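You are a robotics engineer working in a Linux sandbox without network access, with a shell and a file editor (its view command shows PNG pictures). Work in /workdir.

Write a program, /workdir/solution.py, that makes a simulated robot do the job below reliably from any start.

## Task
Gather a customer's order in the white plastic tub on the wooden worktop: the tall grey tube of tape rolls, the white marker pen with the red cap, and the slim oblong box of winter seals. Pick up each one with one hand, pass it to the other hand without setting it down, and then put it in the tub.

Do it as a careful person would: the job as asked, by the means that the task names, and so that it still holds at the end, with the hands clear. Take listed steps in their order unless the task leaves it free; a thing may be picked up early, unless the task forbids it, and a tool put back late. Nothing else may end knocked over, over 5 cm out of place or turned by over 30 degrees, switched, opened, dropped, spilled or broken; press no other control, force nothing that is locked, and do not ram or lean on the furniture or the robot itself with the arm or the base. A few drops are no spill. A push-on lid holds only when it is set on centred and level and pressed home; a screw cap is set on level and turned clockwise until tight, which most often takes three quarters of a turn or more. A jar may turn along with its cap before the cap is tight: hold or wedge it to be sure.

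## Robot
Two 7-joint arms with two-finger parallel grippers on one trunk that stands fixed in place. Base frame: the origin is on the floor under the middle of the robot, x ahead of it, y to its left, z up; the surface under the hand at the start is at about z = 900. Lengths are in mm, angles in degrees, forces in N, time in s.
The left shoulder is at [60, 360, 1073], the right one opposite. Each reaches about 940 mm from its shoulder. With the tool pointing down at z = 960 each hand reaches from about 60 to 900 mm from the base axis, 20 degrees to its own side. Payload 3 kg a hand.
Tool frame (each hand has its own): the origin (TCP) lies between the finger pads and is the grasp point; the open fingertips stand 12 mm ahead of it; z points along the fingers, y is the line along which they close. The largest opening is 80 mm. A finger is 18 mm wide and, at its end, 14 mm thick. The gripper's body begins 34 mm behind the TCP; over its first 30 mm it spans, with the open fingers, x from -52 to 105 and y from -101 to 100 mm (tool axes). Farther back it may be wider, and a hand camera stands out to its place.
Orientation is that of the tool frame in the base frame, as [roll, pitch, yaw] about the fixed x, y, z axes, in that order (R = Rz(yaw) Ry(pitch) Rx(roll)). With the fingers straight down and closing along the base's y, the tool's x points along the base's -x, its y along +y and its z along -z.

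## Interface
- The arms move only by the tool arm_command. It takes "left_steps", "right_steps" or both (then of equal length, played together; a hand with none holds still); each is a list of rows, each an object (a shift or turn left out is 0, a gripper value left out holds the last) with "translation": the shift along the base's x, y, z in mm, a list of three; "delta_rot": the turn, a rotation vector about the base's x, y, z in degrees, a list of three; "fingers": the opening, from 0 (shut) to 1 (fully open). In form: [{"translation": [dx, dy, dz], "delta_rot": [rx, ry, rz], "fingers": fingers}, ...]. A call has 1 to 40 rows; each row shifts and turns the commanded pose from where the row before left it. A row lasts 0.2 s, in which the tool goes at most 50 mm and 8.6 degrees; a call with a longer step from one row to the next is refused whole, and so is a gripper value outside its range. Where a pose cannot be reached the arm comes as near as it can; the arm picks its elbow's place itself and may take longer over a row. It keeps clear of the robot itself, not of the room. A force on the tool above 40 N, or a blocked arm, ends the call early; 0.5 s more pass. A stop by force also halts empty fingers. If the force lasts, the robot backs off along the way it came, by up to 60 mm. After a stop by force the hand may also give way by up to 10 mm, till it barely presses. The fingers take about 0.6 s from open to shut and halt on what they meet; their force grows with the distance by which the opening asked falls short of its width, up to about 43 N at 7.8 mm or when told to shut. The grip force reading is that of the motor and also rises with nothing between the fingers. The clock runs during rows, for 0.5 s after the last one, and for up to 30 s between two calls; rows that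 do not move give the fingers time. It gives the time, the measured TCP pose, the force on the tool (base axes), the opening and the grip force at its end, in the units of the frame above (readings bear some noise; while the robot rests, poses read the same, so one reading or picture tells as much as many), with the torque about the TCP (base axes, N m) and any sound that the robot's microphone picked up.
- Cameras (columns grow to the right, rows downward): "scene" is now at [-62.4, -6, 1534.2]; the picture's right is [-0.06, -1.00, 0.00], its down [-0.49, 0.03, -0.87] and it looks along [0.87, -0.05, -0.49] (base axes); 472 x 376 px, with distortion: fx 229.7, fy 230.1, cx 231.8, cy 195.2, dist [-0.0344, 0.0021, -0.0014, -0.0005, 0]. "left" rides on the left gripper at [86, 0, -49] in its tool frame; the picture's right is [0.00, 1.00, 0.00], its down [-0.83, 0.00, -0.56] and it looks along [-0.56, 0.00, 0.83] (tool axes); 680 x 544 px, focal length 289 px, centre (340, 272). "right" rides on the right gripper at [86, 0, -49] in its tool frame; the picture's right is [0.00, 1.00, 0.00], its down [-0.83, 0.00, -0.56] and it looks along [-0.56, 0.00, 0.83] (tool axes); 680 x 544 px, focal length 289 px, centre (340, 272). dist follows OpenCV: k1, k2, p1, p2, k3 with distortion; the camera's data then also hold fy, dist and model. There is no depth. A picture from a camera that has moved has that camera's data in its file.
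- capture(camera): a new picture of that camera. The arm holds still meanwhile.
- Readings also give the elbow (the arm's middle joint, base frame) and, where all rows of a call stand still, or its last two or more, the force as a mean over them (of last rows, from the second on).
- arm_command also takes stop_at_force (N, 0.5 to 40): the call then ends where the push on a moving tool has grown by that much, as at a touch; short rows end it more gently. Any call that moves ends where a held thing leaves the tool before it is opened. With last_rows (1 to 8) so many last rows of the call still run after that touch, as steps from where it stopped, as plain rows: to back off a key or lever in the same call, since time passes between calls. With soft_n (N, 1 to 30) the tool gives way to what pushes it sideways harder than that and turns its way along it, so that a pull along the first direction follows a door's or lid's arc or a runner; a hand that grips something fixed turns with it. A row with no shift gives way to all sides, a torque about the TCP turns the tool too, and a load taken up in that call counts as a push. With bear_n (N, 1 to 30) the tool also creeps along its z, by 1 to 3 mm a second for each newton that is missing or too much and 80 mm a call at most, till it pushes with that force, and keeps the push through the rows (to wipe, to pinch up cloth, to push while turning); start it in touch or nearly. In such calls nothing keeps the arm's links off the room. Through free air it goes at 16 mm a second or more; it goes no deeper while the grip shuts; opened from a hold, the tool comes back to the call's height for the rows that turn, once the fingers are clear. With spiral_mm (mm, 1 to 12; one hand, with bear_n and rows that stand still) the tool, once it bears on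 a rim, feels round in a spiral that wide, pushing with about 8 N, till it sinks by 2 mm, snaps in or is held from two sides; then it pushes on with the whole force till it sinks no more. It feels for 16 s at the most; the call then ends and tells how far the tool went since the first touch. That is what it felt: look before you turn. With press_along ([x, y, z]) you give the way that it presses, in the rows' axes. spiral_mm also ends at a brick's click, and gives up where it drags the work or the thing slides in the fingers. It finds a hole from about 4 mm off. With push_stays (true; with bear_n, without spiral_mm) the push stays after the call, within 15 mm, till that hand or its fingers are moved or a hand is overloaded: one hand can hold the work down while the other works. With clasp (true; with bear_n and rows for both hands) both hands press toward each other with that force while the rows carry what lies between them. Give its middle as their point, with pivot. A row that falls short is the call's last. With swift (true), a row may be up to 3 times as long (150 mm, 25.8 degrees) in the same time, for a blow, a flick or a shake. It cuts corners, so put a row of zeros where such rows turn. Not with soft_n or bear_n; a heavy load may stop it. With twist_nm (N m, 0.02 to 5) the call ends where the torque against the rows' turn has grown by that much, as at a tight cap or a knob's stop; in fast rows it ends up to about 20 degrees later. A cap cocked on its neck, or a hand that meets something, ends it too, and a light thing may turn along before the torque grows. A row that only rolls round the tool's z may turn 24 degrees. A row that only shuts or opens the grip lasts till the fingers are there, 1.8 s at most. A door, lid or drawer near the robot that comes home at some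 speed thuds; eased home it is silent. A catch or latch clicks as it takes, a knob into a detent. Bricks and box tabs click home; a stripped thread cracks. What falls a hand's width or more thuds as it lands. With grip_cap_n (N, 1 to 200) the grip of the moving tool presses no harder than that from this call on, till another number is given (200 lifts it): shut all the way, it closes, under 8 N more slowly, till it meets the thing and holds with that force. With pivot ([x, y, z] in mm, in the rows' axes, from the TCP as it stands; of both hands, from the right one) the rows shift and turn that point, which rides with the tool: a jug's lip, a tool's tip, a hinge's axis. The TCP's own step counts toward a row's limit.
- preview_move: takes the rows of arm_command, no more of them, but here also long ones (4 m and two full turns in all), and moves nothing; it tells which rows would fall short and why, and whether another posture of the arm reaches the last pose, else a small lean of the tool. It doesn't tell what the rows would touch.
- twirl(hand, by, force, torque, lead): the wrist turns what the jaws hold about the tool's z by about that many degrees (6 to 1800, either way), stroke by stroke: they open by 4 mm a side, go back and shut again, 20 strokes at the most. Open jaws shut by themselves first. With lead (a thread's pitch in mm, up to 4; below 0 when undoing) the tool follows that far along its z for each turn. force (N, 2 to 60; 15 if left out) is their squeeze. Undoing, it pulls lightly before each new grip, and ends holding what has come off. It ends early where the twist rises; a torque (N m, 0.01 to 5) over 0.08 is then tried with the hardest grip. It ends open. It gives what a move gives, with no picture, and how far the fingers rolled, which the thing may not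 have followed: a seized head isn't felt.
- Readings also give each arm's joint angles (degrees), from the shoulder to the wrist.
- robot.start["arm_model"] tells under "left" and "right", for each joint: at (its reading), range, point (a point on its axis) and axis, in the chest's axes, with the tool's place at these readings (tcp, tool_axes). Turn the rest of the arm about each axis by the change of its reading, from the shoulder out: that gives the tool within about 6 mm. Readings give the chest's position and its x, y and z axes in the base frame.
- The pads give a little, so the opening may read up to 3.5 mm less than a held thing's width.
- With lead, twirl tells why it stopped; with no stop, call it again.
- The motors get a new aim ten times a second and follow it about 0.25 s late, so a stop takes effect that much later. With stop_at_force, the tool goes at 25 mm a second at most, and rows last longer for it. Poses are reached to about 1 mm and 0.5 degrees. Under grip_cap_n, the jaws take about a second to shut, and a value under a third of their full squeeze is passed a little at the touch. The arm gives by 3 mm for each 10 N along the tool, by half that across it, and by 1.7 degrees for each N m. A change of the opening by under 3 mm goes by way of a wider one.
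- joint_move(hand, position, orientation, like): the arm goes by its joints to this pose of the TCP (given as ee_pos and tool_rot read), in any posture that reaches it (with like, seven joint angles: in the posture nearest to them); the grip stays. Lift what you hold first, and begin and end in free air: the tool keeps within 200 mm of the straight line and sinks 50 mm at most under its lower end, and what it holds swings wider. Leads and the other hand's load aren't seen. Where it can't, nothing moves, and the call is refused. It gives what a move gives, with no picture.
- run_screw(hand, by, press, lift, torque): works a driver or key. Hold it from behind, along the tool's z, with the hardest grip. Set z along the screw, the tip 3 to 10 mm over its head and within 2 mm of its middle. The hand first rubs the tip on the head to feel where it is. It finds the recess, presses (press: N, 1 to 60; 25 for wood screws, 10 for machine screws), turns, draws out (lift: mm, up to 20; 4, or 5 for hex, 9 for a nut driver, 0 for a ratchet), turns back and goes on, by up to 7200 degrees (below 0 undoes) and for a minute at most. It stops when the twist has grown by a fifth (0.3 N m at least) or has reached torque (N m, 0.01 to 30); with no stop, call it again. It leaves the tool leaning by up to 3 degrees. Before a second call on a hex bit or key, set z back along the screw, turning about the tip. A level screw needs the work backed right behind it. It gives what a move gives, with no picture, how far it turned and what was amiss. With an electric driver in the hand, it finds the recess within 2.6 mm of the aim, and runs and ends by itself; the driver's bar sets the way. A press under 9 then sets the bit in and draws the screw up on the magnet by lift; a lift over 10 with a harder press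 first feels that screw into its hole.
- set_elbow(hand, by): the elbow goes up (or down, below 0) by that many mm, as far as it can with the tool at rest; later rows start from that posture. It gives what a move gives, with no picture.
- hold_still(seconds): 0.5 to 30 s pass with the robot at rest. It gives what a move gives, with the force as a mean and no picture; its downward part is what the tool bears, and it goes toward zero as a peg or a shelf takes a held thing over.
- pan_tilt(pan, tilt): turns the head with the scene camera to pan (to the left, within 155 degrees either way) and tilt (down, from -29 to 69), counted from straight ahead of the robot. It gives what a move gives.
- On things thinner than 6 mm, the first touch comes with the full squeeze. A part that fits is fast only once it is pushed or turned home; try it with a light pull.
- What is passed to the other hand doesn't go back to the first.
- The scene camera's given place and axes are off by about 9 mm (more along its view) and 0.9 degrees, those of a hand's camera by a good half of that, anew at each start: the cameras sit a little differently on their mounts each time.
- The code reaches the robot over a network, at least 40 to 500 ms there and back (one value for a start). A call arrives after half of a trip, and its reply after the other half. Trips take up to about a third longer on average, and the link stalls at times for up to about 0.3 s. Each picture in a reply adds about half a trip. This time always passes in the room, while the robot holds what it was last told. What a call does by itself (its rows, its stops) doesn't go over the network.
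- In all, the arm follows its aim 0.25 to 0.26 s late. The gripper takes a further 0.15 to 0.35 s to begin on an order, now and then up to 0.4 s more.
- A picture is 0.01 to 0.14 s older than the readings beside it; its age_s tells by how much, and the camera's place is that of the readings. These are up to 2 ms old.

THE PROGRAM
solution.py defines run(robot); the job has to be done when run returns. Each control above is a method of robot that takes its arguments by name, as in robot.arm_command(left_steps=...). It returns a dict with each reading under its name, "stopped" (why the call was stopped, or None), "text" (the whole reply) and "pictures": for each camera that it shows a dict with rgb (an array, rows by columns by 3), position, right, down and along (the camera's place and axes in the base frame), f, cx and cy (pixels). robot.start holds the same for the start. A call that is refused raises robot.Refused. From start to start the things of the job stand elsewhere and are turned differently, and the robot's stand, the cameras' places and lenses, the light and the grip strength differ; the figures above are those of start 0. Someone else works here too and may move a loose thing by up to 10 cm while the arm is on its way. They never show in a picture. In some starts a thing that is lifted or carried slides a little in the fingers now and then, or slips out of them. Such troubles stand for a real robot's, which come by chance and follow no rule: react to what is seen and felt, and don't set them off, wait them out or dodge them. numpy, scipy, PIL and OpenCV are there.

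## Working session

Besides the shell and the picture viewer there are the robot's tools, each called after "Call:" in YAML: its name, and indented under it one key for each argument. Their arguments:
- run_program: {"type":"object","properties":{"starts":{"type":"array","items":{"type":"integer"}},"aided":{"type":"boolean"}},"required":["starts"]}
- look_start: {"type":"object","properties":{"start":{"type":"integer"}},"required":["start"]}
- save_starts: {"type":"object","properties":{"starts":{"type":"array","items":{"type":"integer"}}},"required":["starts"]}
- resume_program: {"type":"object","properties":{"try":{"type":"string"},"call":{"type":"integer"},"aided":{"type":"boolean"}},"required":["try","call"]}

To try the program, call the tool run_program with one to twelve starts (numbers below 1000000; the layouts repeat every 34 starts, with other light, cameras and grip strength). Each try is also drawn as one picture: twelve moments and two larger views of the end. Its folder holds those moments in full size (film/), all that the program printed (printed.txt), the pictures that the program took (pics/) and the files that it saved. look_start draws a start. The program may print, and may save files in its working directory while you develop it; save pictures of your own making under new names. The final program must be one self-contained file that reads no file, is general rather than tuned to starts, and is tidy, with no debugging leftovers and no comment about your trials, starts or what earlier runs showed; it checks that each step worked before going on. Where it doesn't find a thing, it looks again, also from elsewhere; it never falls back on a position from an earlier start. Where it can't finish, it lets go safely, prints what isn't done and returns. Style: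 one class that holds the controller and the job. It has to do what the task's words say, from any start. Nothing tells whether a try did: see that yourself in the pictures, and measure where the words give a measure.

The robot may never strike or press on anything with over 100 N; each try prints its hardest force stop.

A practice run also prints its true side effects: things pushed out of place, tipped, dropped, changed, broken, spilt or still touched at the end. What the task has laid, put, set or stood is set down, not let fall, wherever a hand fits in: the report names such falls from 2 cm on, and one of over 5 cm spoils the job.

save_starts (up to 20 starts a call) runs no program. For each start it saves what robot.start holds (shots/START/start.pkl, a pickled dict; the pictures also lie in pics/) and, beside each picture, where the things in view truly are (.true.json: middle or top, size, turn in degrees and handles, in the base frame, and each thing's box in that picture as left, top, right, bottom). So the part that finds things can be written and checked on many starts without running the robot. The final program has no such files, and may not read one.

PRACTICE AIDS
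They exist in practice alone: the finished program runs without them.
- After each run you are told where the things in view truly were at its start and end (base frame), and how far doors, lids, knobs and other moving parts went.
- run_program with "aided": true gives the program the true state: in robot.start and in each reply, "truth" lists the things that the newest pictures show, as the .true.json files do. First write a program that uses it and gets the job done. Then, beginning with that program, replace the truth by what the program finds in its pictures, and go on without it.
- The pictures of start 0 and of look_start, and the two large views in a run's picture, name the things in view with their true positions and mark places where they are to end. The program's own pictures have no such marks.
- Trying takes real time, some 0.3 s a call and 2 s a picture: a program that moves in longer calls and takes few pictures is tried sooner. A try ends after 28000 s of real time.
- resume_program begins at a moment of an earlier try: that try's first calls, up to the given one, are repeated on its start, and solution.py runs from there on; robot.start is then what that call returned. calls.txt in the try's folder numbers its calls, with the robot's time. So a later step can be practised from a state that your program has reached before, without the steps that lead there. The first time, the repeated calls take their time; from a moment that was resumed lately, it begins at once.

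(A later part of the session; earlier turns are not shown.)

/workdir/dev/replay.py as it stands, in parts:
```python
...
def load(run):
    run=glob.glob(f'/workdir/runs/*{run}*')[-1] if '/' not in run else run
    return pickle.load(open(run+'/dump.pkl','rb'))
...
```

```bash
cd /workdir && cat runs/008_start22/log.txt | cut -c1-190
```

```text
   0.0 c0   == survey
   5.9 c6   search tub [2, 3] q0.63 s0.73 [ 917.4  229.1 1008. ] err [-4.6  0.1  0. ] -1
   5.9 c6   search tube [2, 3] q0.57 s0.82 [ 541.4 -197.4  989. ] err [-1.6 -0.4  0. ] 0
   5.9 c6   search pen [2, 3] q0.79 s1.00 [616.4 123.1 909. ] err [-1.6  2.1  0. ] -1
   5.9 c6   search box [2, 3] q0.64 s1.00 [ 700.3 -200.2  930. ] err [-2.7  0.8  0. ] -0
   5.9 c6   == pick tube
   5.9 c6   plan_grasp tube right 0.0 [ 541.4 -197.4 1057. ] z [   0.    0. -100.]
   5.9 c6   plan_put tube left 3.8 [10.2 -4.6 -2.8  0.5 -0.7 30.8 14.4  8.7]
  22.0 c11    fit tube [4] q0.59 s1.00 err [-1.8 -1.1  0. ] 0
  22.0 c11    near tube [4] q0.39 s0.83 [ 543.4 -197.7  989. ] err [ 0.4 -0.7  0. ] 0
  22.0 c11    fit pen [4] q0.79 s1.00 err [-2.  -1.6  0. ] -0
  22.0 c11    near pen [4] q0.74 s1.00 [620.3 124.1 909. ] err [2.3 3.1 0. ] -1
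  22.0 c11    fit box [4] q0.84 s0.54 err [-3.8  0.3  0. ] -0
  22.0 c11    near box [4] q0.84 s0.54 [ 699.4 -200.6  930. ] err [-3.6  0.4  0. ] -0
  30.3 c14  gap right 0 -> 52.1 F [0.5, 0.8, -0.6] at [ 541.3 -197.9 1056.5]
  31.9 c16    fit tube [5] q0.58 s0.74 err [-0.8 -1.7 -0.6] 1
  31.9 c16  hold True change [-2.  -0.7 -0.1] [-0.3  0.7 -0.1]
  31.9 c16  == hand_over
  31.9 c16  plan_pass 2.3 [ 681.3  -55.9 1045.9] [ -1.6  96.5 -26.2] [ 679.1   81.5 1008.2] [ 13.3 -95.4 -26.8]
  48.9 c22    fit tube [6, 7] q0.68 s0.84 err [-0.3 -0.3 -0.9] 1
  48.9 c22  hold True change [-1.3  0.4 -0.7] [-0.2  0.1 -0.4]
  55.4 c26    fit tube [8, 9] q0.76 s0.84 err [ 0.6 -0.6 -4.4] -1
  55.4 c26  hold True change [-1.1  0.2  0.9] [ 0.1 -2.2 -0. ]
  58.7 c29    fit tube [10, 11] q0.76 s0.84 err [ 0.5 -0.7 -3.2] -1
  58.7 c29  hold True change [-0.7 -0.2 -0.3] [ 0.   0.9 -0.3]
  62.7 c30  gap left 0 -> 51.8 F [-0.6, 0.0, -0.8] at [ 681.5   77.7 1001.4]
  64.3 c31  gap right 76 -> 76.1 F [-0.8, -0.3, -0.5] at [ 681.4  -56.6 1045.1]
  66.0 c32  == put
  72.6 c34  plan_put tube left 3.2 [   3.7  -12.7   -2.8    0.3 -160.2    9.8   11.3    9. ]
  88.0 c40    fit tube [12, 13] q0.30 s0.83 err [0.6 1.1 0.8] 0
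  88.0 c40    fit tube [12, 13] q0.29 s0.76 err [-1.3  1.8  5. ] -0
  88.0 c40  hold True change [ 3.  -0.7 -1.4] [ 0.3 -0.5 -0.2]
  88.0 c40    fit tub [12, 13] q0.59 s0.50 err [-4.5 -1.5  0. ] 1
  88.0 c40    near tub [12, 13] q0.59 s0.50 [ 917.4  227.4 1008. ] err [-4.6 -1.6  0. ] 1
  88.0 c40    fit pen [12, 13] q0.90 s0.50 err [-0.4 -2.2  0. ] -1
  88.0 c40    near pen [12, 13] q0.90 s0.50 [617.6 118.9 909. ] err [-0.4 -2.1  0. ] -1
  88.0 c40    fit box [12, 13] q0.62 s0.50 err [-2.  -3.2  0. ] 0
  88.0 c40    near box [12, 13] q0.62 s0.50 [ 701.  -204.2  930. ] err [-2.  -3.2  0. ] 1
  88.0 c40  plan_put tube left 3.4 [   2.7  -13.1   -2.9    0.3 -160.5    9.8   11.2    9.2]
 101.1 c41  == touch_down left
 103.7 c42  STOP stopped in row 8 (left hand): the force on the tool changed by as much as was asked; the commanded pose now li [[0.3, -0.1, -0.3]]
 109.7 c45  gap left 76 -> 75.8 F [0.1, -0.1, -1.2] at [ 914.6  212.1 1068.1]
 113.5 c49  in tub tube [14, 15] q0.33 s0.81 [918.1 212.6 993. ] err [ 0.1 -0.4  0. ] 0 180 [904.0, 1082.0]
 113.5 c49  == pick pen
 113.5 c49  plan_grasp pen right 0.0 [590.3  88.2 915.1] z [  8.6   9.6 -99.2]
 113.5 c49  plan_put pen left 2.4 [-66.9  37.  -11.6   5.7 -17.2  -2.9   8.6   8.7]
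 128.6 c56    fit pen [16] q0.81 s1.00 err [-0.6 -2.2  0. ] -1
 128.6 c56    near pen [16] q0.81 s1.00 [617.5 118.8 909. ] err [-0.5 -2.2  0. ] -1
 135.9 c59  STOP stopped in row 1 (right hand): the force on the tool passed its limit at 40 N (the readings are from after the [[-0.3, 0.6, 0.2]]
 135.9 c59  gap right 0 -> 36.8 F [-0.3, 0.6, 0.2] at [588.1  88.1 913.8]
 137.4 c60  gap right 58 -> 58.4 F [0.5, 0.4, -0.4] at [588.4  88.  913.4]
 139.2 c61  !! pick RuntimeError('the pen is not in the jaws')
 139.2 c61  == survey
 147.6 c67    fit tub [17, 18] q0.63 s0.73 err [-4.4  0.2  0. ] -0
 147.6 c67    near tub [17, 18] q0.68 s0.58 [ 917.7  229.4 1008. ] err [-4.3  0.4  0. ] 0
 147.6 c67    fit pen [17, 18] q0.78 s1.00 err [-1.5  2.7  0. ] -1
 147.6 c67    near pen [17, 18] q0.78 s1.00 [616.5 123.7 909. ] err [-1.5  2.7  0. ] -1
 147.6 c67    fit box [17, 18] q0.64 s1.00 err [-2.7  0.7  0. ] -0
 147.6 c67    near box [17, 18] q0.64 s1.00 [ 700.1 -200.   930. ] err [-2.9  1.   0. ] -0
 147.6 c67  search tube [17, 18] none
 147.6 c67  == pick pen
 147.6 c67  plan_grasp pen right 0.0 [589.3  93.5 915.1] z [  8.5   9.4 -99.2]
 147.6 c67  plan_put pen left 2.3 [-66.8  40.1 -11.8   6.4 -19.8  -4.9   8.    7.3]
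 165.4 c72    fit pen [19] q0.80 s1.00 err [-0.8 -2.2  0. ] -1
 165.4 c72    near pen [19] q0.80 s1.00 [617.2 118.8 909. ] err [-0.8 -2.2  0. ] -1
 173.1 c75  gap right 0 -> 18.7 F [-1.1, -0.9, -0.2] at [591.2  89.1 915.3]
 174.7 c77    fit pen [20] q0.83 s0.73 err [ 2.1 -0.3 -1.9] -0
 174.7 c77  hold True change [-2.9 -1.  -0. ] [-0.1  1.9 -0.3]
 174.7 c77  == hand_over
 174.7 c77  plan_pass 4.4 [ 632.9   89.3 1036.2] [  5.2  14.9 -98.8] [ 636.2  192.2 1029.6] [ -0.8 -99.5   9.4]
 187.0 c83    fit pen [21, 22] q0.69 s0.82 err [1.3 1.5 1.2] -0
 187.0 c83  hold True change [-0.2  0.2 -0. ] [-0.1 -2.8  0.2]
 193.3 c87    fit pen [23, 24] q0.75 s0.81 err [ 1.7 -0.2  1.4] -0
 193.3 c87  hold True change [ 1.5 -0.4 -1.1] [-0.2  0.9 -0.1]
 197.2 c88  gap left 0 -> 15.6 F [1.6, -0.6, 0.7] at [ 634.9  194.6 1033.2]
 198.9 c89  gap right 43 -> 43.0 F [-0.1, 1.4, 0.1] at [ 632.5   90.4 1036.5]
 200.7 c90  == put
 208.3 c92  plan_put pen left 0.2 [-66.7  41.6 -12.2   5.5 -22.3  -4.9   8.2   6.8]
 220.5 c98    fit pen [25, 26] q0.62 s0.73 err [-4.1 -0.3  0.1] 1
 220.5 c98  hold True change [ 1.6  0.2 -1.1] [ 0.  -0.1  0.1]
 220.5 c98    fit tub [25, 26] q0.59 s0.63 err [-0.2 -0.4  0. ] 1
 220.5 c98    near tub [25, 26] q0.59 s0.61 [ 921.9  228.8 1008. ] err [-0.1 -0.2  0. ] 1
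 220.5 c98    fit box [25, 26] q0.63 s0.50 err [-1.9 -3.1  0. ] 0
 220.5 c98    near box [25, 26] q0.63 s0.50 [ 701.2 -204.1  930. ] err [-1.8 -3.1  0. ] 0
 220.5 c98  plan_put pen left 0.3 [-67.8  41.4 -12.2   5.  -23.5  -4.4   8.1   7.7]
 233.6 c101 == touch_down left
 236.4 c102 STOP stopped in row 9 (left hand): the force on the tool changed by as much as was asked; the commanded pose now li [[-0.1, 1.6, 0.5]]
 239.8 c104 gap left 40 -> 39.8 F [0.5, -0.1, 0.0] at [ 825.9  279.8 1029.9]
 243.4 c108 in tub pen [27, 28] none 108 [903.0, 1038.0]
 243.4 c108 == pick box
 243.4 c108 plan_grasp box right 0.1 [ 710.1 -238.9  939.8] z [ -5.5  21.5 -97.5]
 243.4 c108 plan_put box left 2.6 [-19.3  41.9  -8.3   5.4 -19.9  15.7   9.7  16. ]
 259.3 c113   fit box [29] q0.94 s0.95 err [ 0.1 -0.1  0. ] 1
 259.3 c113   near box [29] q0.94 s0.95 [ 703.  -201.1  930. ] err [ 0.  -0.1  0. ] 1
 267.4 c116 gap right 0 -> 17.2 F [-0.6, 0.2, 0.5] at [ 708.4 -236.7  939. ]
 269.0 c118   fit box [30] q0.87 s0.71 err [ 0.7 -3.8 -4.5] 1
 269.0 c118 hold True change [-5.7  0.1  4. ] [ 0.2  3.3 -0.1]
 269.0 c118 == hand_over
 269.0 c118 plan_pass 3.3 [ 681.  -209.4  998.3] [ -0.9  66.9 -74.3] [ 682.2 -133.1 1034.6] [ -0.9 -95.8 -28.8]
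 281.4 c124   fit box [31, 32] q0.61 s0.64 err [ 0.2 -1.9 -4.9] -0
 281.4 c124 hold True change [ 0.2  0.1 -0.1] [-0.   0.4  0.1]
 287.5 c128   fit box [33, 34] q0.63 s0.63 err [ 0.5 -2.1 -4.7] -0
 287.5 c128 hold True change [-0.1  0.2 -0.1] [-0.2  0.3  0. ]
 291.6 c129 gap left 0 -> 15.6 F [0.7, 0.0, 0.0] at [ 683.  -133.1 1035.3]
 293.1 c130 gap right 40 -> 39.9 F [0.1, 0.5, 0.7] at [ 682.  -209.1  998.5]
 294.9 c131 == put
 301.1 c133 plan_put box left 1.2 [-18.   42.5  -9.8   4.2 161.9 -20.6  12.3  12.3]
 315.9 c139   fit box [35, 36] q0.37 s0.79 err [-1.  -0.  -3.3] -1
 315.9 c139   fit box [35, 36] q0.38 s0.78 err [-0.5 -0.  -3.7] -1
 315.9 c139 hold True change [ 1.6 -0.8 -1.8] [ 0.4 -3.5  0.1]
 315.9 c139   fit tub [35, 36] q0.67 s0.54 err [-0.4 -0.4  0. ] 1
 315.9 c139   near tub [35, 36] q0.68 s0.46 [ 922.   228.4 1008. ] err [-0.  -0.6  0. ] 0
 315.9 c139 plan_put box left 1.0 [-18.6  43.2 -10.5   4.8 164.3 -20.1  11.8  10.6]
 329.0 c142 == touch_down left
 332.2 c143 STOP stopped in row 10 (left hand): the force on the tool changed by as much as was asked; the commanded pose now l [[0.1, 0.0, -0.2]]
 335.7 c145 gap left 40 -> 39.7 F [-0.3, -0.5, 0.3] at [ 887.2  279.5 1018.3]
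 339.3 c149 in tub box [37, 38] q0.32 s0.52 [887.5 277.2 972.9] err [-17.5   5.2   6.9] -11 BIG 90 [904.0, 1029.0]
 339.3 c149 == survey
 349.2 c155   fit tub [39, 40] q0.62 s0.62 err [-4.3  0.5  0. ] -0
 349.2 c155   near tub [39, 40] q0.60 s0.47 [ 917.9  229.7 1008. ] err [-4.1  0.7  0. ] 0
 349.2 c155 search tube [39, 40] none
 349.2 c155 search pen [39, 40] none
 349.2 c155 search box [39, 40] none
```

View /workdir/runs/008_start22/film.png

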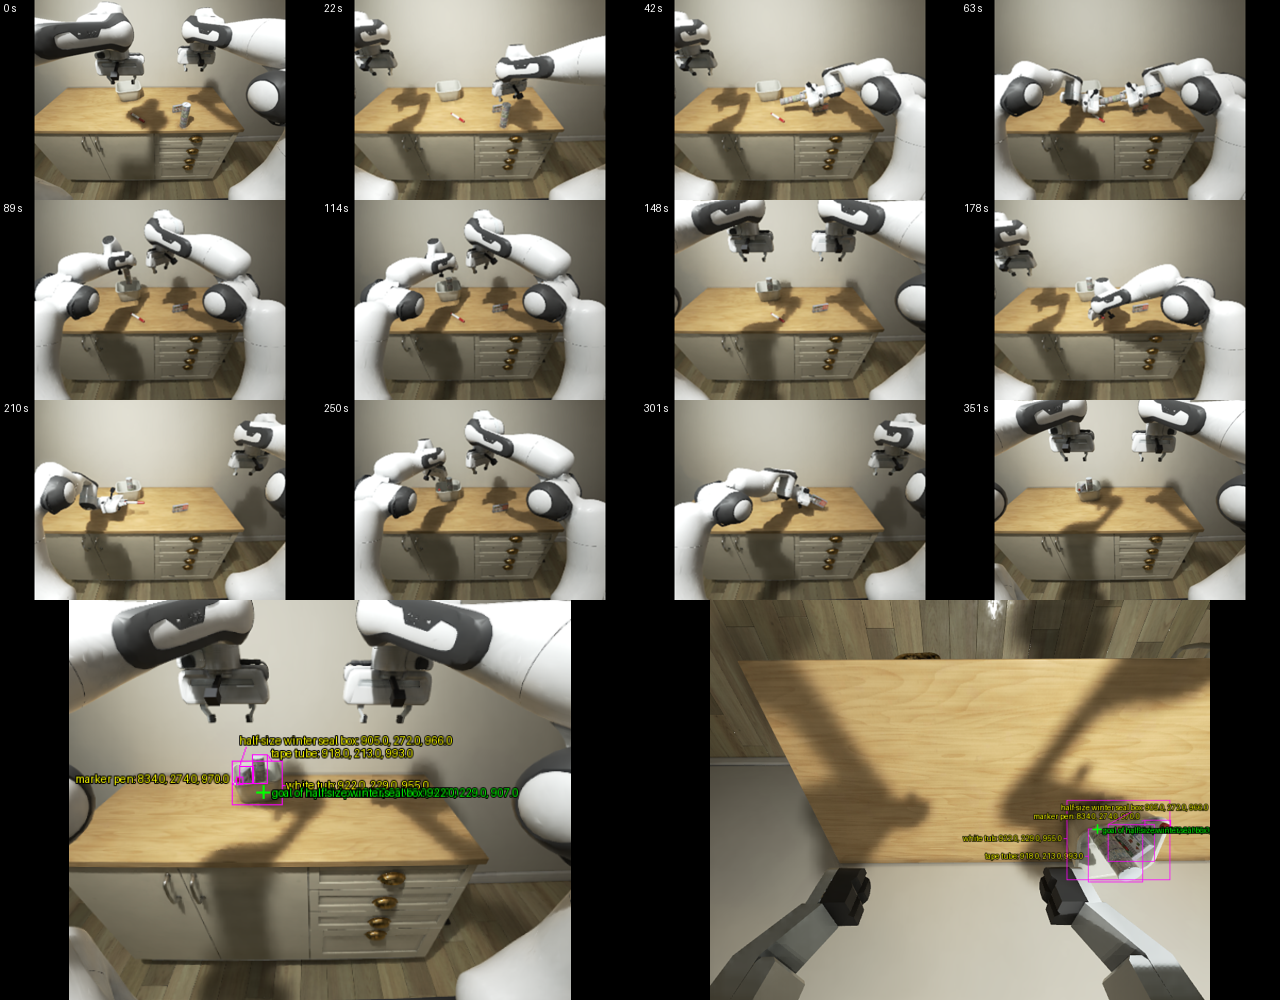

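```bash
cd /workdir && sed -n 55,64p runs/008_start22/calls.txt | cut -c1-400; python3 - <<'E'
import pickle
D=pickle.load(open('runs/008_start22/dump.pkl','rb'))
for j in D['joints']:
    if j[0]=='right' and j[1][2]<990: print(j)
E
grep -h "gap .* 0 ->" runs/00[78]*/log.txt | awk '$NF+0<925' | cut -c1-150; grep -h -i "STOP" runs/00[78]*/log.txt | grep -v "changed by as much" | cut -c1-200
```

```text
55 128.6 s arm_command
56 129.2 s capture
57 131.0 s arm_command
58 134.3 s arm_command
59 135.9 s arm_command
60 137.4 s arm_command
61 139.2 s arm_command
62 140.2 s preview_move
63 143.7 s arm_command
64 144.7 s preview_move
('right', [587.5, 81.6, 988.9], [-179.7, 7.4, -132.0], [25.6, 25.8, 16.2, 98.3, -8.2, 49.6, -3.2], [240.3, -250.3, 1324.4])
('right', [583.9, 81.0, 983.6], [179.7, 7.5, -132.1], [25.3, 25.6, 16.5, 99.4, -7.6, 48.7, -3.5], [238.2, -247.4, 1323.9])
('right', [584.0, 83.1, 969.1], [179.8, 7.5, -132.0], [25.7, 27.0, 16.2, 99.7, -8.1, 47.2, -3.1], [243.0, -247.3, 1320.7])
('right', [588.9, 88.6, 913.3], [179.9, 7.5, -132.1], [26.9, 32.7, 14.9, 99.3, -10.1, 41.9, -1.8], [264.1, -232.1, 1295.5])
('right', [588.1, 88.1, 913.8], [179.9, 7.7, -131.6], [26.7, 32.5, 15.0, 99.7, -10.1, 41.5, -2.2], [261.7, -232.9, 1295.9])
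('right', [588.4, 88.0, 913.4], [-180.0, 7.7, -131.7], [26.8, 32.5, 15.0, 99.7, -10.2, 41.5, -2.2], [261.7, -232.9, 1295.9])
('right', [585.5, 80.8, 983.7], [-180.0, 7.2, -131.7], [25.4, 25.9, 16.4, 98.8, -7.9, 49.3, -3.7], [237.9, -249.8, 1324.9])
('right', [584.2, 89.4, 983.6], [-179.8, 7.0, -132.1], [25.7, 27.0, 17.0, 97.4, -9.1, 50.0, -2.0], [243.2, -246.5, 1318.7])
('right', [586.1, 84.9, 968.6], [-179.8, 7.1, -131.7], [25.3, 27.7, 16.8, 98.6, -9.2, 47.9, -2.7], [245.3, -247.8, 1318.6])
('right', [591.3, 89.1, 915.2], [-179.8, 7.1, -131.7], [26.3, 33.1, 15.6, 98.4, -11.0, 42.9, -1.7], [267.6, -234.6, 1292.5])
('right', [591.2, 89.1, 915.3], [-179.8, 7.1, -131.7], [26.3, 33.1, 15.6, 98.4, -11.0, 42.9, -1.7], [267.6, -234.6, 1292.5])
('right', [589.7, 87.9, 949.2], [-179.8, 7.1, -131.7], [25.8, 29.9, 16.4, 98.1, -9.9, 46.3, -2.3], [254.0, -241.9, 1306.9])
('right', [708.5, -236.7, 939.1], [-179.9, -13.1, 104.5], [6.2, 28.2, 1.9, 99.0, 14.8, 55.4, 74.7], [278.9, -334.6, 1311.0])
('right', [708.4, -236.7, 939.0], [-179.9, -13.1, 104.5], [6.2, 28.3, 1.9, 99.0, 14.8, 55.4, 74.7], [278.9, -334.6, 1311.0])
('right', [707.7, -239.7, 973.2], [-179.8, -13.1, 104.5], [6.1, 25.6, 1.6, 97.8, 14.3, 59.2, 75.4], [270.4, -337.8, 1320.4])
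 152.8 c71  gap right 0 -> 19.2 F [1.2, -0.6, -0.8] at [705.2  35.3 914.9]
 187.9 c90  gap right 0 -> 17.9 F [-0.1, 0.7, 0.3] at [702.7  37.8 915.5]
 285.9 c137 gap right 0 -> 17.6 F [0.1, -0.3, 0.0] at [ 713.7 -138.9  937. ]
 124.2 c58  gap right 0 -> 18.9 F [0.0, 0.2, -0.4] at [731.9 -65.2 913.4]
 159.3 c64  gap left 0 -> 15.7 F [-0.1, -0.6, 0.1] at [630.4 326.8 913.5]
 129.5 c56  gap right 0 -> 18.5 F [0.0, 0.3, -0.2] at [595.4  89.8 914.9]
 120.4 c53  gap right 0 -> 19.3 F [-0.6, 0.6, 0.6] at [831.9 -89.7 916.6]
 148.3 c66  gap left 0 -> 16.3 F [-0.9, 0.2, 1.1] at [ 628.2 -101.4 1088. ]
 123.3 c60  gap right 0 -> 18.7 F [0.3, 0.4, 0.5] at [652.2  11.4 914.5]
 214.6 c109 gap right 0 -> 17.1 F [-0.1, -0.2, 0.0] at [ 644.9 -152.3  939. ]
 154.0 c76  gap right 0 -> 19.2 F [-0.4, -0.4, 0.1] at [654.6   9.8 916.3]
 137.9 c62  gap right 0 -> 19.0 F [-0.7, 1.0, 0.0] at [730.8 -67.5 914.7]
 159.2 c76  gap left 0 -> 16.4 F [-1.1, -0.1, -0.2] at [ 675.9   22.3 1051. ]
 135.9 c59  gap right 0 -> 36.8 F [-0.3, 0.6, 0.2] at [588.1  88.1 913.8]
 173.1 c75  gap right 0 -> 18.7 F [-1.1, -0.9, -0.2] at [591.2  89.1 915.3]
 267.4 c116 gap right 0 -> 17.2 F [-0.6, 0.2, 0.5] at [ 708.4 -236.7  939. ]
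 119.3 c62  gap right 0 -> 19.0 F [-0.6, 0.2, 0.4] at [653.6  14.4 913.5]
 157.8 c75  STOP stopped in row 1 (right hand): the held thing left the tool; the commanded pose is now the measured one [[-0.1, -0.8, 0.8]]
 328.5 c166 STOP stopped in row 9 (left hand): the held thing left the tool; the commanded pose is now the measured one [[0.6, 0.9, 0.5]]
  35.2 c18  STOP stopped in row 11 (right hand): the held thing left the tool; the commanded pose is now the measured one [[-0.9, 0.1, -0.4]]
 135.9 c59  STOP stopped in row 1 (right hand): the force on the tool passed its limit at 40 N (the readings are from after the [[-0.3, 0.6, 0.2]]
```

```bash
cd /workdir && for s in 16 50 17; do echo "#### $s"; grep -E "BIG|set_elbow|joint_move|!!|PREVIEW|STOP|in tub|plan_put|hold False|CALIB" runs/008_start$s/log.txt | cut -c1-170; done
```

```text
#### 16
   4.5 c6   plan_put tube left 0.5 [58.6 23.2 -2.   0.1 17.1 -2.  16.7  3.2]
  29.3 c16    fit tube [5] q0.60 s0.72 err [ 7.3  0.3 30.3] 2 BIG
  35.2 c18  STOP stopped in row 11 (right hand): the held thing left the tool; the commanded pose is now the measured one [[-0.9, 0.1, -0.4]]
  36.4 c19  !! hand_over RuntimeError('the tube slipped out')
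  42.9 c25  plan_put tube left 0.5 [ 54.6  14.8  -0.5  -0.1 -22.9   0.3  16.5   5.2]
 100.1 c53  plan_put tube left 0.4 [ 53.6  11.   -0.1  -0.1 170.1 -15.9  15.3   0.3]
 113.6 c59  plan_put tube left 0.4 [ 54.6  11.1   0.1   0.4 168.3 -16.3  15.4   0.5]
 127.9 c61  STOP stopped in row 8 (left hand): the force on the tool changed by as much as was asked; the commanded pose now li [[-0.5, 0.4, 0.1]]
 135.9 c68  in tub tube [18, 19] q0.38 s0.95 [661.4 301.3 993.6] err [ 0.4 -0.7  0.6] 1 180 [904.0, 1082.0]
 135.9 c68  plan_put pen left 1.8 [-73.6 -35.3  -9.9  -3.4  26.1  -5.4   8.7   3.7]
 186.0 c93  plan_put pen left 2.7 [-76.7 -38.1  -7.   -1.7  31.1  -5.2   9.3   4.7]
 205.2 c102 plan_put pen left 0.9 [-75.5 -36.2  -8.4  -2.9  36.   -5.1   8.9   4.8]
 219.3 c106 STOP stopped in row 9 (left hand): the force on the tool changed by as much as was asked; the commanded pose now li [[1.0, -0.4, -0.9]]
 224.9 c112 in tub pen [28, 29] q0.46 s0.70 [514.1 261.8 971.1] err [-0.9  2.8  0.1] 2 76 [902.0, 1039.0]
 224.9 c112 plan_put box left 0.0 [-32.3  -7.6  -2.1   0.7 -11.1   1.4  17.9   2. ]
 278.6 c141 plan_put box left 0.0 [-31.5  -7.1  -1.5   0.5 -11.4   1.4  18.2   0.5]
 289.9 c147 plan_put box left 0.0 [-31.1  -7.2  -1.6   0.5 -11.7   1.7  18.1   0.3]
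 301.0 c149 STOP stopped in row 7 (left hand): the force on the tool changed by as much as was asked; the commanded pose now li [[0.5, 0.3, -0.5]]
 306.7 c155 in tub box [38, 39] q0.26 s0.83 [571.6 280.3 967.5] err [-2.4  1.3  1.5] -8 90 [904.0, 1029.0]
#### 50
   3.7 c6   plan_put tube left 0.5 [ 59.8  26.   -2.2   0.2 -11.6  -0.4  16.4   2.2]
  61.5 c36  plan_put tube left 0.3 [  59.3   24.2   -0.3    1.1 -192.7   -4.5   12.1    1.8]
  75.6 c42  plan_put tube left 0.3 [  60.2   25.7   -0.    -0.7 -191.4   -4.5   11.9    1.2]
  92.4 c46  STOP stopped in row 10 (left hand): the force on the tool changed by as much as was asked; the commanded pose now l [[-0.6, -0.1, 0.2]]
 102.0 c54  in tub tube [14, 15] q0.37 s1.00 [669.3 313.3 994.2] err [ 1.3 -1.7  1.2] 3 180 [904.0, 1082.0]
 102.0 c54  plan_put pen left 1.8 [-72.2 -35.4 -10.9  -2.8  21.2  -8.2   9.    3.1]
 146.4 c79  plan_put pen left 0.9 [-74.9 -35.9  -8.9  -4.   24.1  -8.3   9.    2.4]
 164.9 c88  plan_put pen left 0.7 [-74.2 -34.8  -9.2  -3.8  31.2  -8.1   8.9   1.6]
 177.7 c92  STOP stopped in row 6 (left hand): the force on the tool changed by as much as was asked; the commanded pose now li [[0.9, 0.1, 0.2]]
 185.0 c99  in tub pen [24, 25] q0.44 s0.66 [517.3 248.7 971.4] err [0.3 1.7 0.4] -2 76 [903.0, 1039.0]
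 185.0 c99  plan_put box left 0.0 [-38.2   0.4   1.9  -0.5   1.1   0.6  17.9   1.1]
 240.8 c128 plan_put box left 0.8 [-42.9  -9.8  -0.5  -1.   -2.9   0.4  18.3   2.2]
 259.9 c137 plan_put box left 0.5 [-42.5  -9.7   1.1  -1.   -2.5   0.6  18.5   1.8]
 273.4 c141 STOP stopped in row 8 (left hand): the force on the tool changed by as much as was asked; the commanded pose now li [[0.0, -0.4, -0.5]]
 280.5 c148 in tub box [34, 35] q0.35 s0.77 [561.1 277.5 967.1] err [0.1 0.5 1.1] 11 90 [904.0, 1029.0]
#### 17
   4.8 c6   plan_put tube left 0.3 [58.8  1.9 -0.1 -0.5 -0.7  1.9 16.3  6. ]
  19.6 c11    fit pen [4] q0.86 s0.98 err [6.6 7.4 0. ] -2 BIG
  19.6 c11    near pen [4] q0.86 s0.98 [751.5 -22.7 909. ] err [6.5 7.3 0. ] -2 BIG
  19.6 c12    fit pen [5] q0.86 s0.99 err [6.5 7.3 0. ] -2 BIG
  19.6 c12    near pen [5] q0.86 s0.99 [751.5 -22.8 909. ] err [6.5 7.2 0. ] -2 BIG
  67.0 c35  plan_put tube left 3.7 [60.4 10.1 -0.  -4.1 20.6  2.8 17.9  4.4]
  86.9 c42  plan_put tube left 0.8 [63.9  9.1  0.2 -1.8 28.7  3.1 17.8  2.2]
 102.9 c46  STOP stopped in row 8 (left hand): the force on the tool changed by as much as was asked; the commanded pose now li [[-0.3, 0.4, 0.0]]
 111.5 c53  in tub tube [15, 16] q0.37 s1.00 [677.1 337.6 993. ] err [ 2.1 -1.4  0. ] 0 180 [904.0, 1082.0]
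 111.5 c53  plan_put pen left 1.7 [-80.5 -13.  -10.5  -0.8   7.6  -9.1   9.1   0.8]
 145.7 c67  set_elbow right 20.713423845299303 [-7.2, 24.8, 29.9, 107.6, 47.4, 42.1, -101.2]
 167.8 c80  plan_put pen left 0.7 [-80.4 -15.2 -10.3   1.4  13.4  -9.1   8.9   2.3]
 181.4 c86  plan_put pen left 0.5 [-80.7 -16.3 -10.4   1.1  13.   -9.4   9.2   2. ]
 194.3 c90  STOP stopped in row 7 (left hand): the force on the tool changed by as much as was asked; the commanded pose now li [[0.1, 0.2, 0.9]]
 200.2 c96  in tub pen [25, 26] q0.50 s0.41 [517.3 319.7 970. ] err [ 0.3 -0.3  1. ] 2 109 [902.0, 1036.0]
 200.2 c96  plan_put box left 0.0 [-11.3 -43.4  -2.9  -0.4   9.3  -0.7  17.9   3.3]
 200.2 c96  plan_put box right 0.7 [-24.9 -29.9  -3.1  -7.9  16.6  16.6  16.4   8.4]
 222.3 c106   fit box [28] q0.93 s0.73 err [-1.1  7.  -3.2] -1 BIG
 268.4 c128 plan_put box left 0.6 [ -8.7 -44.2  -2.2  -0.1   2.2  -0.2  17.9   1.7]
 296.6 c143 plan_put box left 0.4 [ -6.2 -46.   -2.1  -0.2   4.   -0.2  17.9   1.2]
 315.5 c151 STOP stopped in row 10 (left hand): the force on the tool changed by as much as was asked; the commanded pose now l [[-0.1, -0.3, 0.9]]
 321.6 c157 in tub box [35, 36] q0.35 s0.60 [610.3 280.2 967.7] err [ 3.3 -0.8  1.7] 19 90 [904.0, 1029.0]
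```

View /workdir/runs/008_start16/film.png

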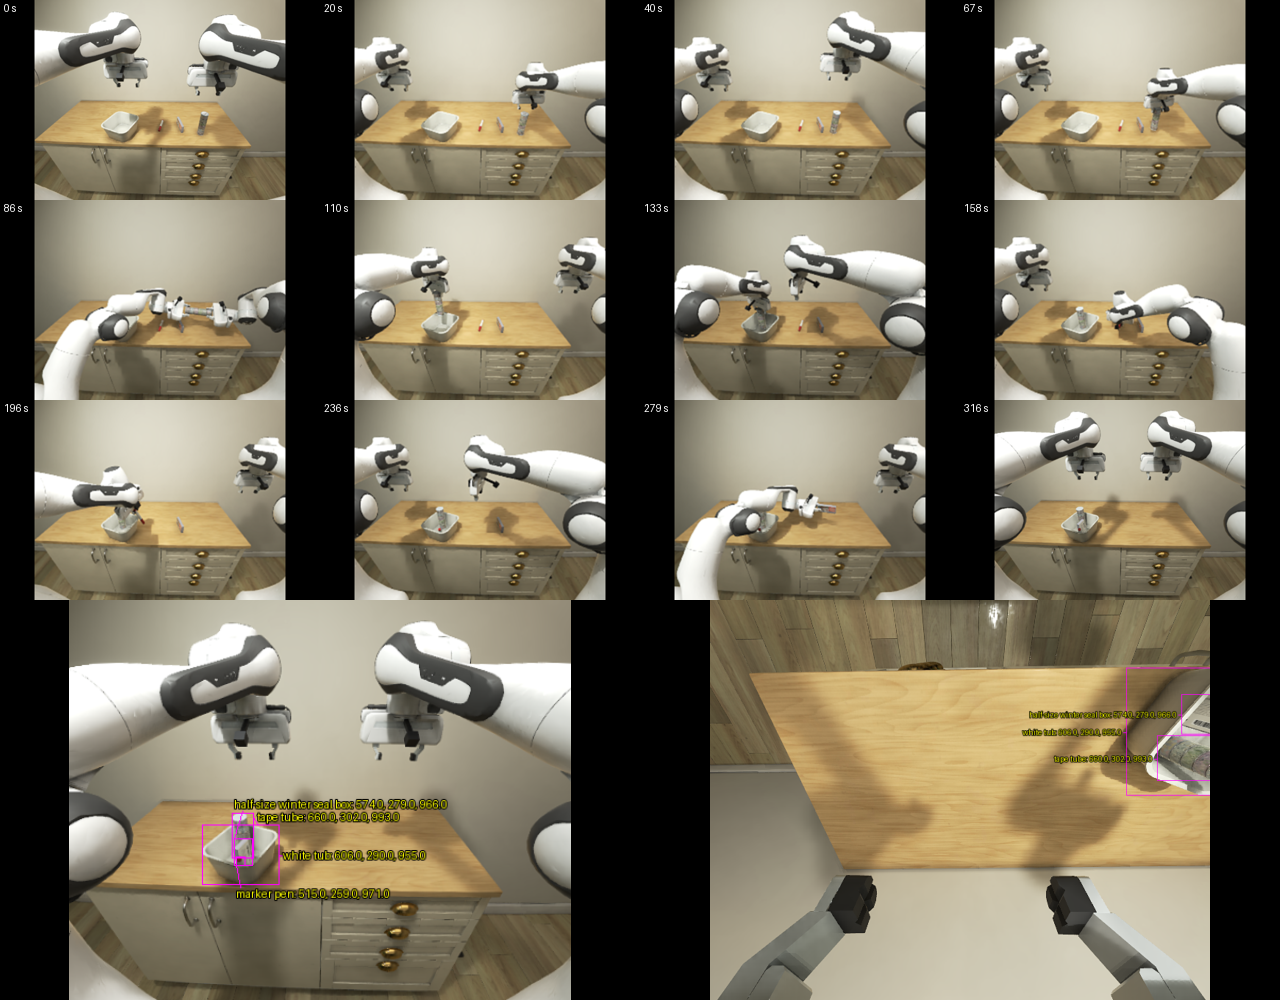

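```bash
cd /workdir && cat shots/22/pics/000_scene.true.json | python3 -m json.tool --compact | cut -c1-2500; ls runs/008_start16 runs/008_start16/film; grep -E "touch_down|gap left (40|76)" -A0 runs/008_start*/log.txt | cut -c1-140
```

```text
{"time_s":0.0,"things":[{"name":"tape tube","centre":[543.0,-197.0,989.0],"size":[52.0,52.0,178.0],"yaw":-50.0,"tilt":0,"foot_top_z":[900.0,1078.0],"box":[272,192,295,241]},{"name":"white tub","centre":[922.0,229.0,955.0],"size":[200.0,200.0,110.0],"yaw":104.0,"tilt":0,"foot_top_z":[900.0,1010.0],"box":[153,151,200,192]},{"name":"marker pen","centre":[618.0,121.0,909.0],"size":[135.0,20.0,18.0],"yaw":-131.0,"tilt":0,"foot_top_z":[900.0,918.0],"box":[181,212,207,231]},{"name":"half-size winter seal box","centre":[703.0,-201.0,930.0],"size":[125.0,18.0,60.0],"yaw":-76.0,"tilt":0,"foot_top_z":[900.0,960.0],"box":[259,195,278,213]}]}
runs/008_start16:
calls.txt
dump.pkl
film
film.png
log.txt
pics
printed.txt
solution.py

runs/008_start16/film:
00_0s.png
01_20s.png
02_40s.png
03_67s.png
04_86s.png
05_110s.png
06_133s.png
07_158s.png
08_196s.png
09_236s.png
10_279s.png
11_316s.png
runs/008_start16/log.txt: 125.6 c60  == touch_down left
--
runs/008_start16/log.txt: 132.9 c64  gap left 76 -> 76.0 F [-0.2, 0.4, -0.2] at [ 662.1  302.3 1064.9]
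--
runs/008_start16/log.txt: 216.8 c105 == touch_down left
--
runs/008_start16/log.txt: 222.1 c108 gap left 40 -> 40.3 F [-0.5, 0.5, 0.8] at [ 516.   251.7 1028.9]
--
runs/008_start16/log.txt: 298.9 c148 == touch_down left
--
runs/008_start17/log.txt: 100.5 c45  == touch_down left
--
runs/008_start17/log.txt: 108.2 c49  gap left 76 -> 75.8 F [0.6, -0.4, 0.2] at [ 676.1  333.2 1063.6]
--
runs/008_start17/log.txt: 192.2 c89  == touch_down left
--
runs/008_start17/log.txt: 197.3 c92  gap left 40 -> 40.2 F [0.2, 0.0, 0.1] at [ 512.2  315.3 1027.8]
--
runs/008_start17/log.txt: 312.5 c150 == touch_down left
--
runs/008_start22/log.txt: 101.1 c41  == touch_down left
--
runs/008_start22/log.txt: 109.7 c45  gap left 76 -> 75.8 F [0.1, -0.1, -1.2] at [ 914.6  212.1 1068.1]
--
runs/008_start22/log.txt: 233.6 c101 == touch_down left
--
runs/008_start22/log.txt: 239.8 c104 gap left 40 -> 39.8 F [0.5, -0.1, 0.0] at [ 825.9  279.8 1029.9]
--
runs/008_start22/log.txt: 329.0 c142 == touch_down left
--
runs/008_start22/log.txt: 335.7 c145 gap left 40 -> 39.7 F [-0.3, -0.5, 0.3] at [ 887.2  279.5 1018.3]
--
runs/008_start50/log.txt:  89.7 c45  == touch_down left
--
runs/008_start50/log.txt:  99.1 c50  gap left 76 -> 76.0 F [-0.4, 0.2, -0.3] at [ 669.3  313.1 1063.7]
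--
runs/008_start50/log.txt: 175.8 c91  == touch_down left
--
runs/008_start50/log.txt: 181.9 c95  gap left 40 -> 39.8 F [0.0, 0.3, 0.3] at [ 514.3  246.7 1031.3]
--
runs/008_start50/log.txt: 271.1 c140 == touch_down left
--
runs/008_start50/log.txt: 277.6 c144 gap left 40 -> 39.8 F [0.8, -0.1, 0.2] at [ 562.9  276.2 1009.3]
```

```bash
cd /workdir && sed -n 1,45p runs/008_start16/log.txt | cut -c1-170; python3 dev/replay.py 008_start16 4 5 6 7
```

```text
   0.0 c0   == survey
   4.5 c6   search tub [2, 3] q0.89 s0.68 [ 607.8  288.9 1008. ] err [ 0.8 -1.1  0. ] -0
   4.5 c6   search tube [2, 3] q0.53 s0.72 [ 617.8 -292.   989. ] err [-0.2  1.   0. ] 0
   4.5 c6   search pen [2, 3] q0.76 s1.00 [696.1   2.1 909. ] err [ 4.1 -1.9  0. ] -0
   4.5 c6   search box [2, 3] q0.76 s1.00 [ 679.1 -145.2  930. ] err [-0.9 -0.2  0. ] 0
   4.5 c6   == pick tube
   4.5 c6   plan_grasp tube right 0.0 [ 617.8 -292.  1056.1] z [  -2.5   -0.2 -100. ]
   4.5 c6   plan_put tube left 0.5 [58.6 23.2 -2.   0.1 17.1 -2.  16.7  3.2]
  19.7 c11    fit tube [4] q0.66 s1.00 err [0.1 0.2 0. ] 0
  19.7 c11    near tube [4] q0.66 s1.00 [ 618.1 -292.8  989. ] err [0.1 0.2 0. ] 0
  19.7 c11    fit pen [4] q0.85 s1.00 err [ 1.9 -0.2  0. ] -1
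  19.7 c11    near pen [4] q0.85 s1.00 [693.8   3.7 909. ] err [ 1.8 -0.3  0. ] -1
  19.7 c11    fit box [4] q0.70 s1.00 err [0.5 1.1 0. ] 1
  19.7 c11    near box [4] q0.70 s1.00 [ 680.6 -143.9  930. ] err [0.6 1.1 0. ] 1
  27.2 c14  gap right 0 -> 52.2 F [-0.3, 0.1, 0.8] at [ 618.1 -292.2 1056.1]
  29.3 c16    fit tube [5] q0.60 s0.72 err [ 7.3  0.3 30.3] 2 BIG
  29.3 c16  hold True change [-3.   0.3  0.1] [-1.1 -2.4  0.3]
  29.3 c16  == hand_over
  29.3 c16  plan_pass 3.6 [ 652.4 -318.4 1059.8] [19.6 97.4 11.3] [ 681.4 -181.9 1062.9] [-21.5 -97.7  -1. ]
  35.2 c18  STOP stopped in row 11 (right hand): the held thing left the tool; the commanded pose is now the measured one [[-0.9, 0.1, -0.4]]
  36.4 c19  !! hand_over RuntimeError('the tube slipped out')
  36.4 c19  == survey
  42.9 c25    fit tub [6, 7] q0.88 s0.68 err [ 0.7 -1.2  0. ] -0
  42.9 c25    near tub [6, 7] q0.88 s0.68 [ 607.8  288.9 1008. ] err [ 0.8 -1.1  0. ] -0
  42.9 c25    fit pen [6, 7] q0.72 s1.00 err [ 2.4 -1.9  0. ] -1
  42.9 c25    near pen [6, 7] q0.72 s1.00 [692.3   2.8 909. ] err [ 0.3 -1.2  0. ] -1
  42.9 c25    fit box [6, 7] q0.72 s1.00 err [-1.2 -0.4  0. ] 0
  42.9 c25    near box [6, 7] q0.72 s1.00 [ 678.8 -145.3  930. ] err [-1.2 -0.3  0. ] -0
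  42.9 c25  search tube [6, 7] q0.53 s0.82 [ 632.3 -241.5  989. ] err [-0.7  0.5  0. ] 0
  42.9 c25  == pick tube
  42.9 c25  plan_grasp tube right 0.0 [ 632.3 -241.5 1058. ] z [  -0.3   -0.1 -100. ]
  42.9 c25  plan_put tube left 0.5 [ 54.6  14.8  -0.5  -0.1 -22.9   0.3  16.5   5.2]
  58.5 c30    fit pen [8] q0.87 s1.00 err [ 2.1 -0.6  0. ] -1
  58.5 c30    near pen [8] q0.87 s1.00 [694.2   3.4 909. ] err [ 2.2 -0.6  0. ] -1
  58.5 c30    fit box [8] q0.76 s0.95 err [0.4 0.7 0. ] 1
  58.5 c30    near box [8] q0.76 s0.95 [ 680.5 -144.3  930. ] err [0.5 0.7 0. ] 0
  58.5 c30    fit tube [8] q0.70 s1.00 err [ 0.1 -0.1  0. ] 0
  58.5 c30    near tube [8] q0.70 s0.99 [ 633.1 -242.1  989. ] err [ 0.1 -0.1  0. ] 0
  65.4 c33  gap right 0 -> 52.2 F [0.2, 0.0, 0.0] at [ 632.9 -242.3 1057.9]
  66.7 c35    fit tube [9] q0.68 s0.78 err [ 2.5  0.6 -0.1] 2
  66.7 c35  hold True change [-5.2  0.1  0. ] [0.1 1.8 0.1]
  66.7 c35  == hand_over
  66.7 c35  plan_pass 3.3 [ 642.8 -325.2 1067. ] [23.5 97.2 -1.7] [ 676.2 -187.7 1063.4] [-22.8 -97.4  -1.5]
  80.9 c41    fit tube [10, 11] q0.70 s0.78 err [ 0.7 -1.1 -2. ] 1
  80.9 c41  hold True change [ 0.8  0.5 -1.2] [ 0.2 -0.5 -0.1]
```

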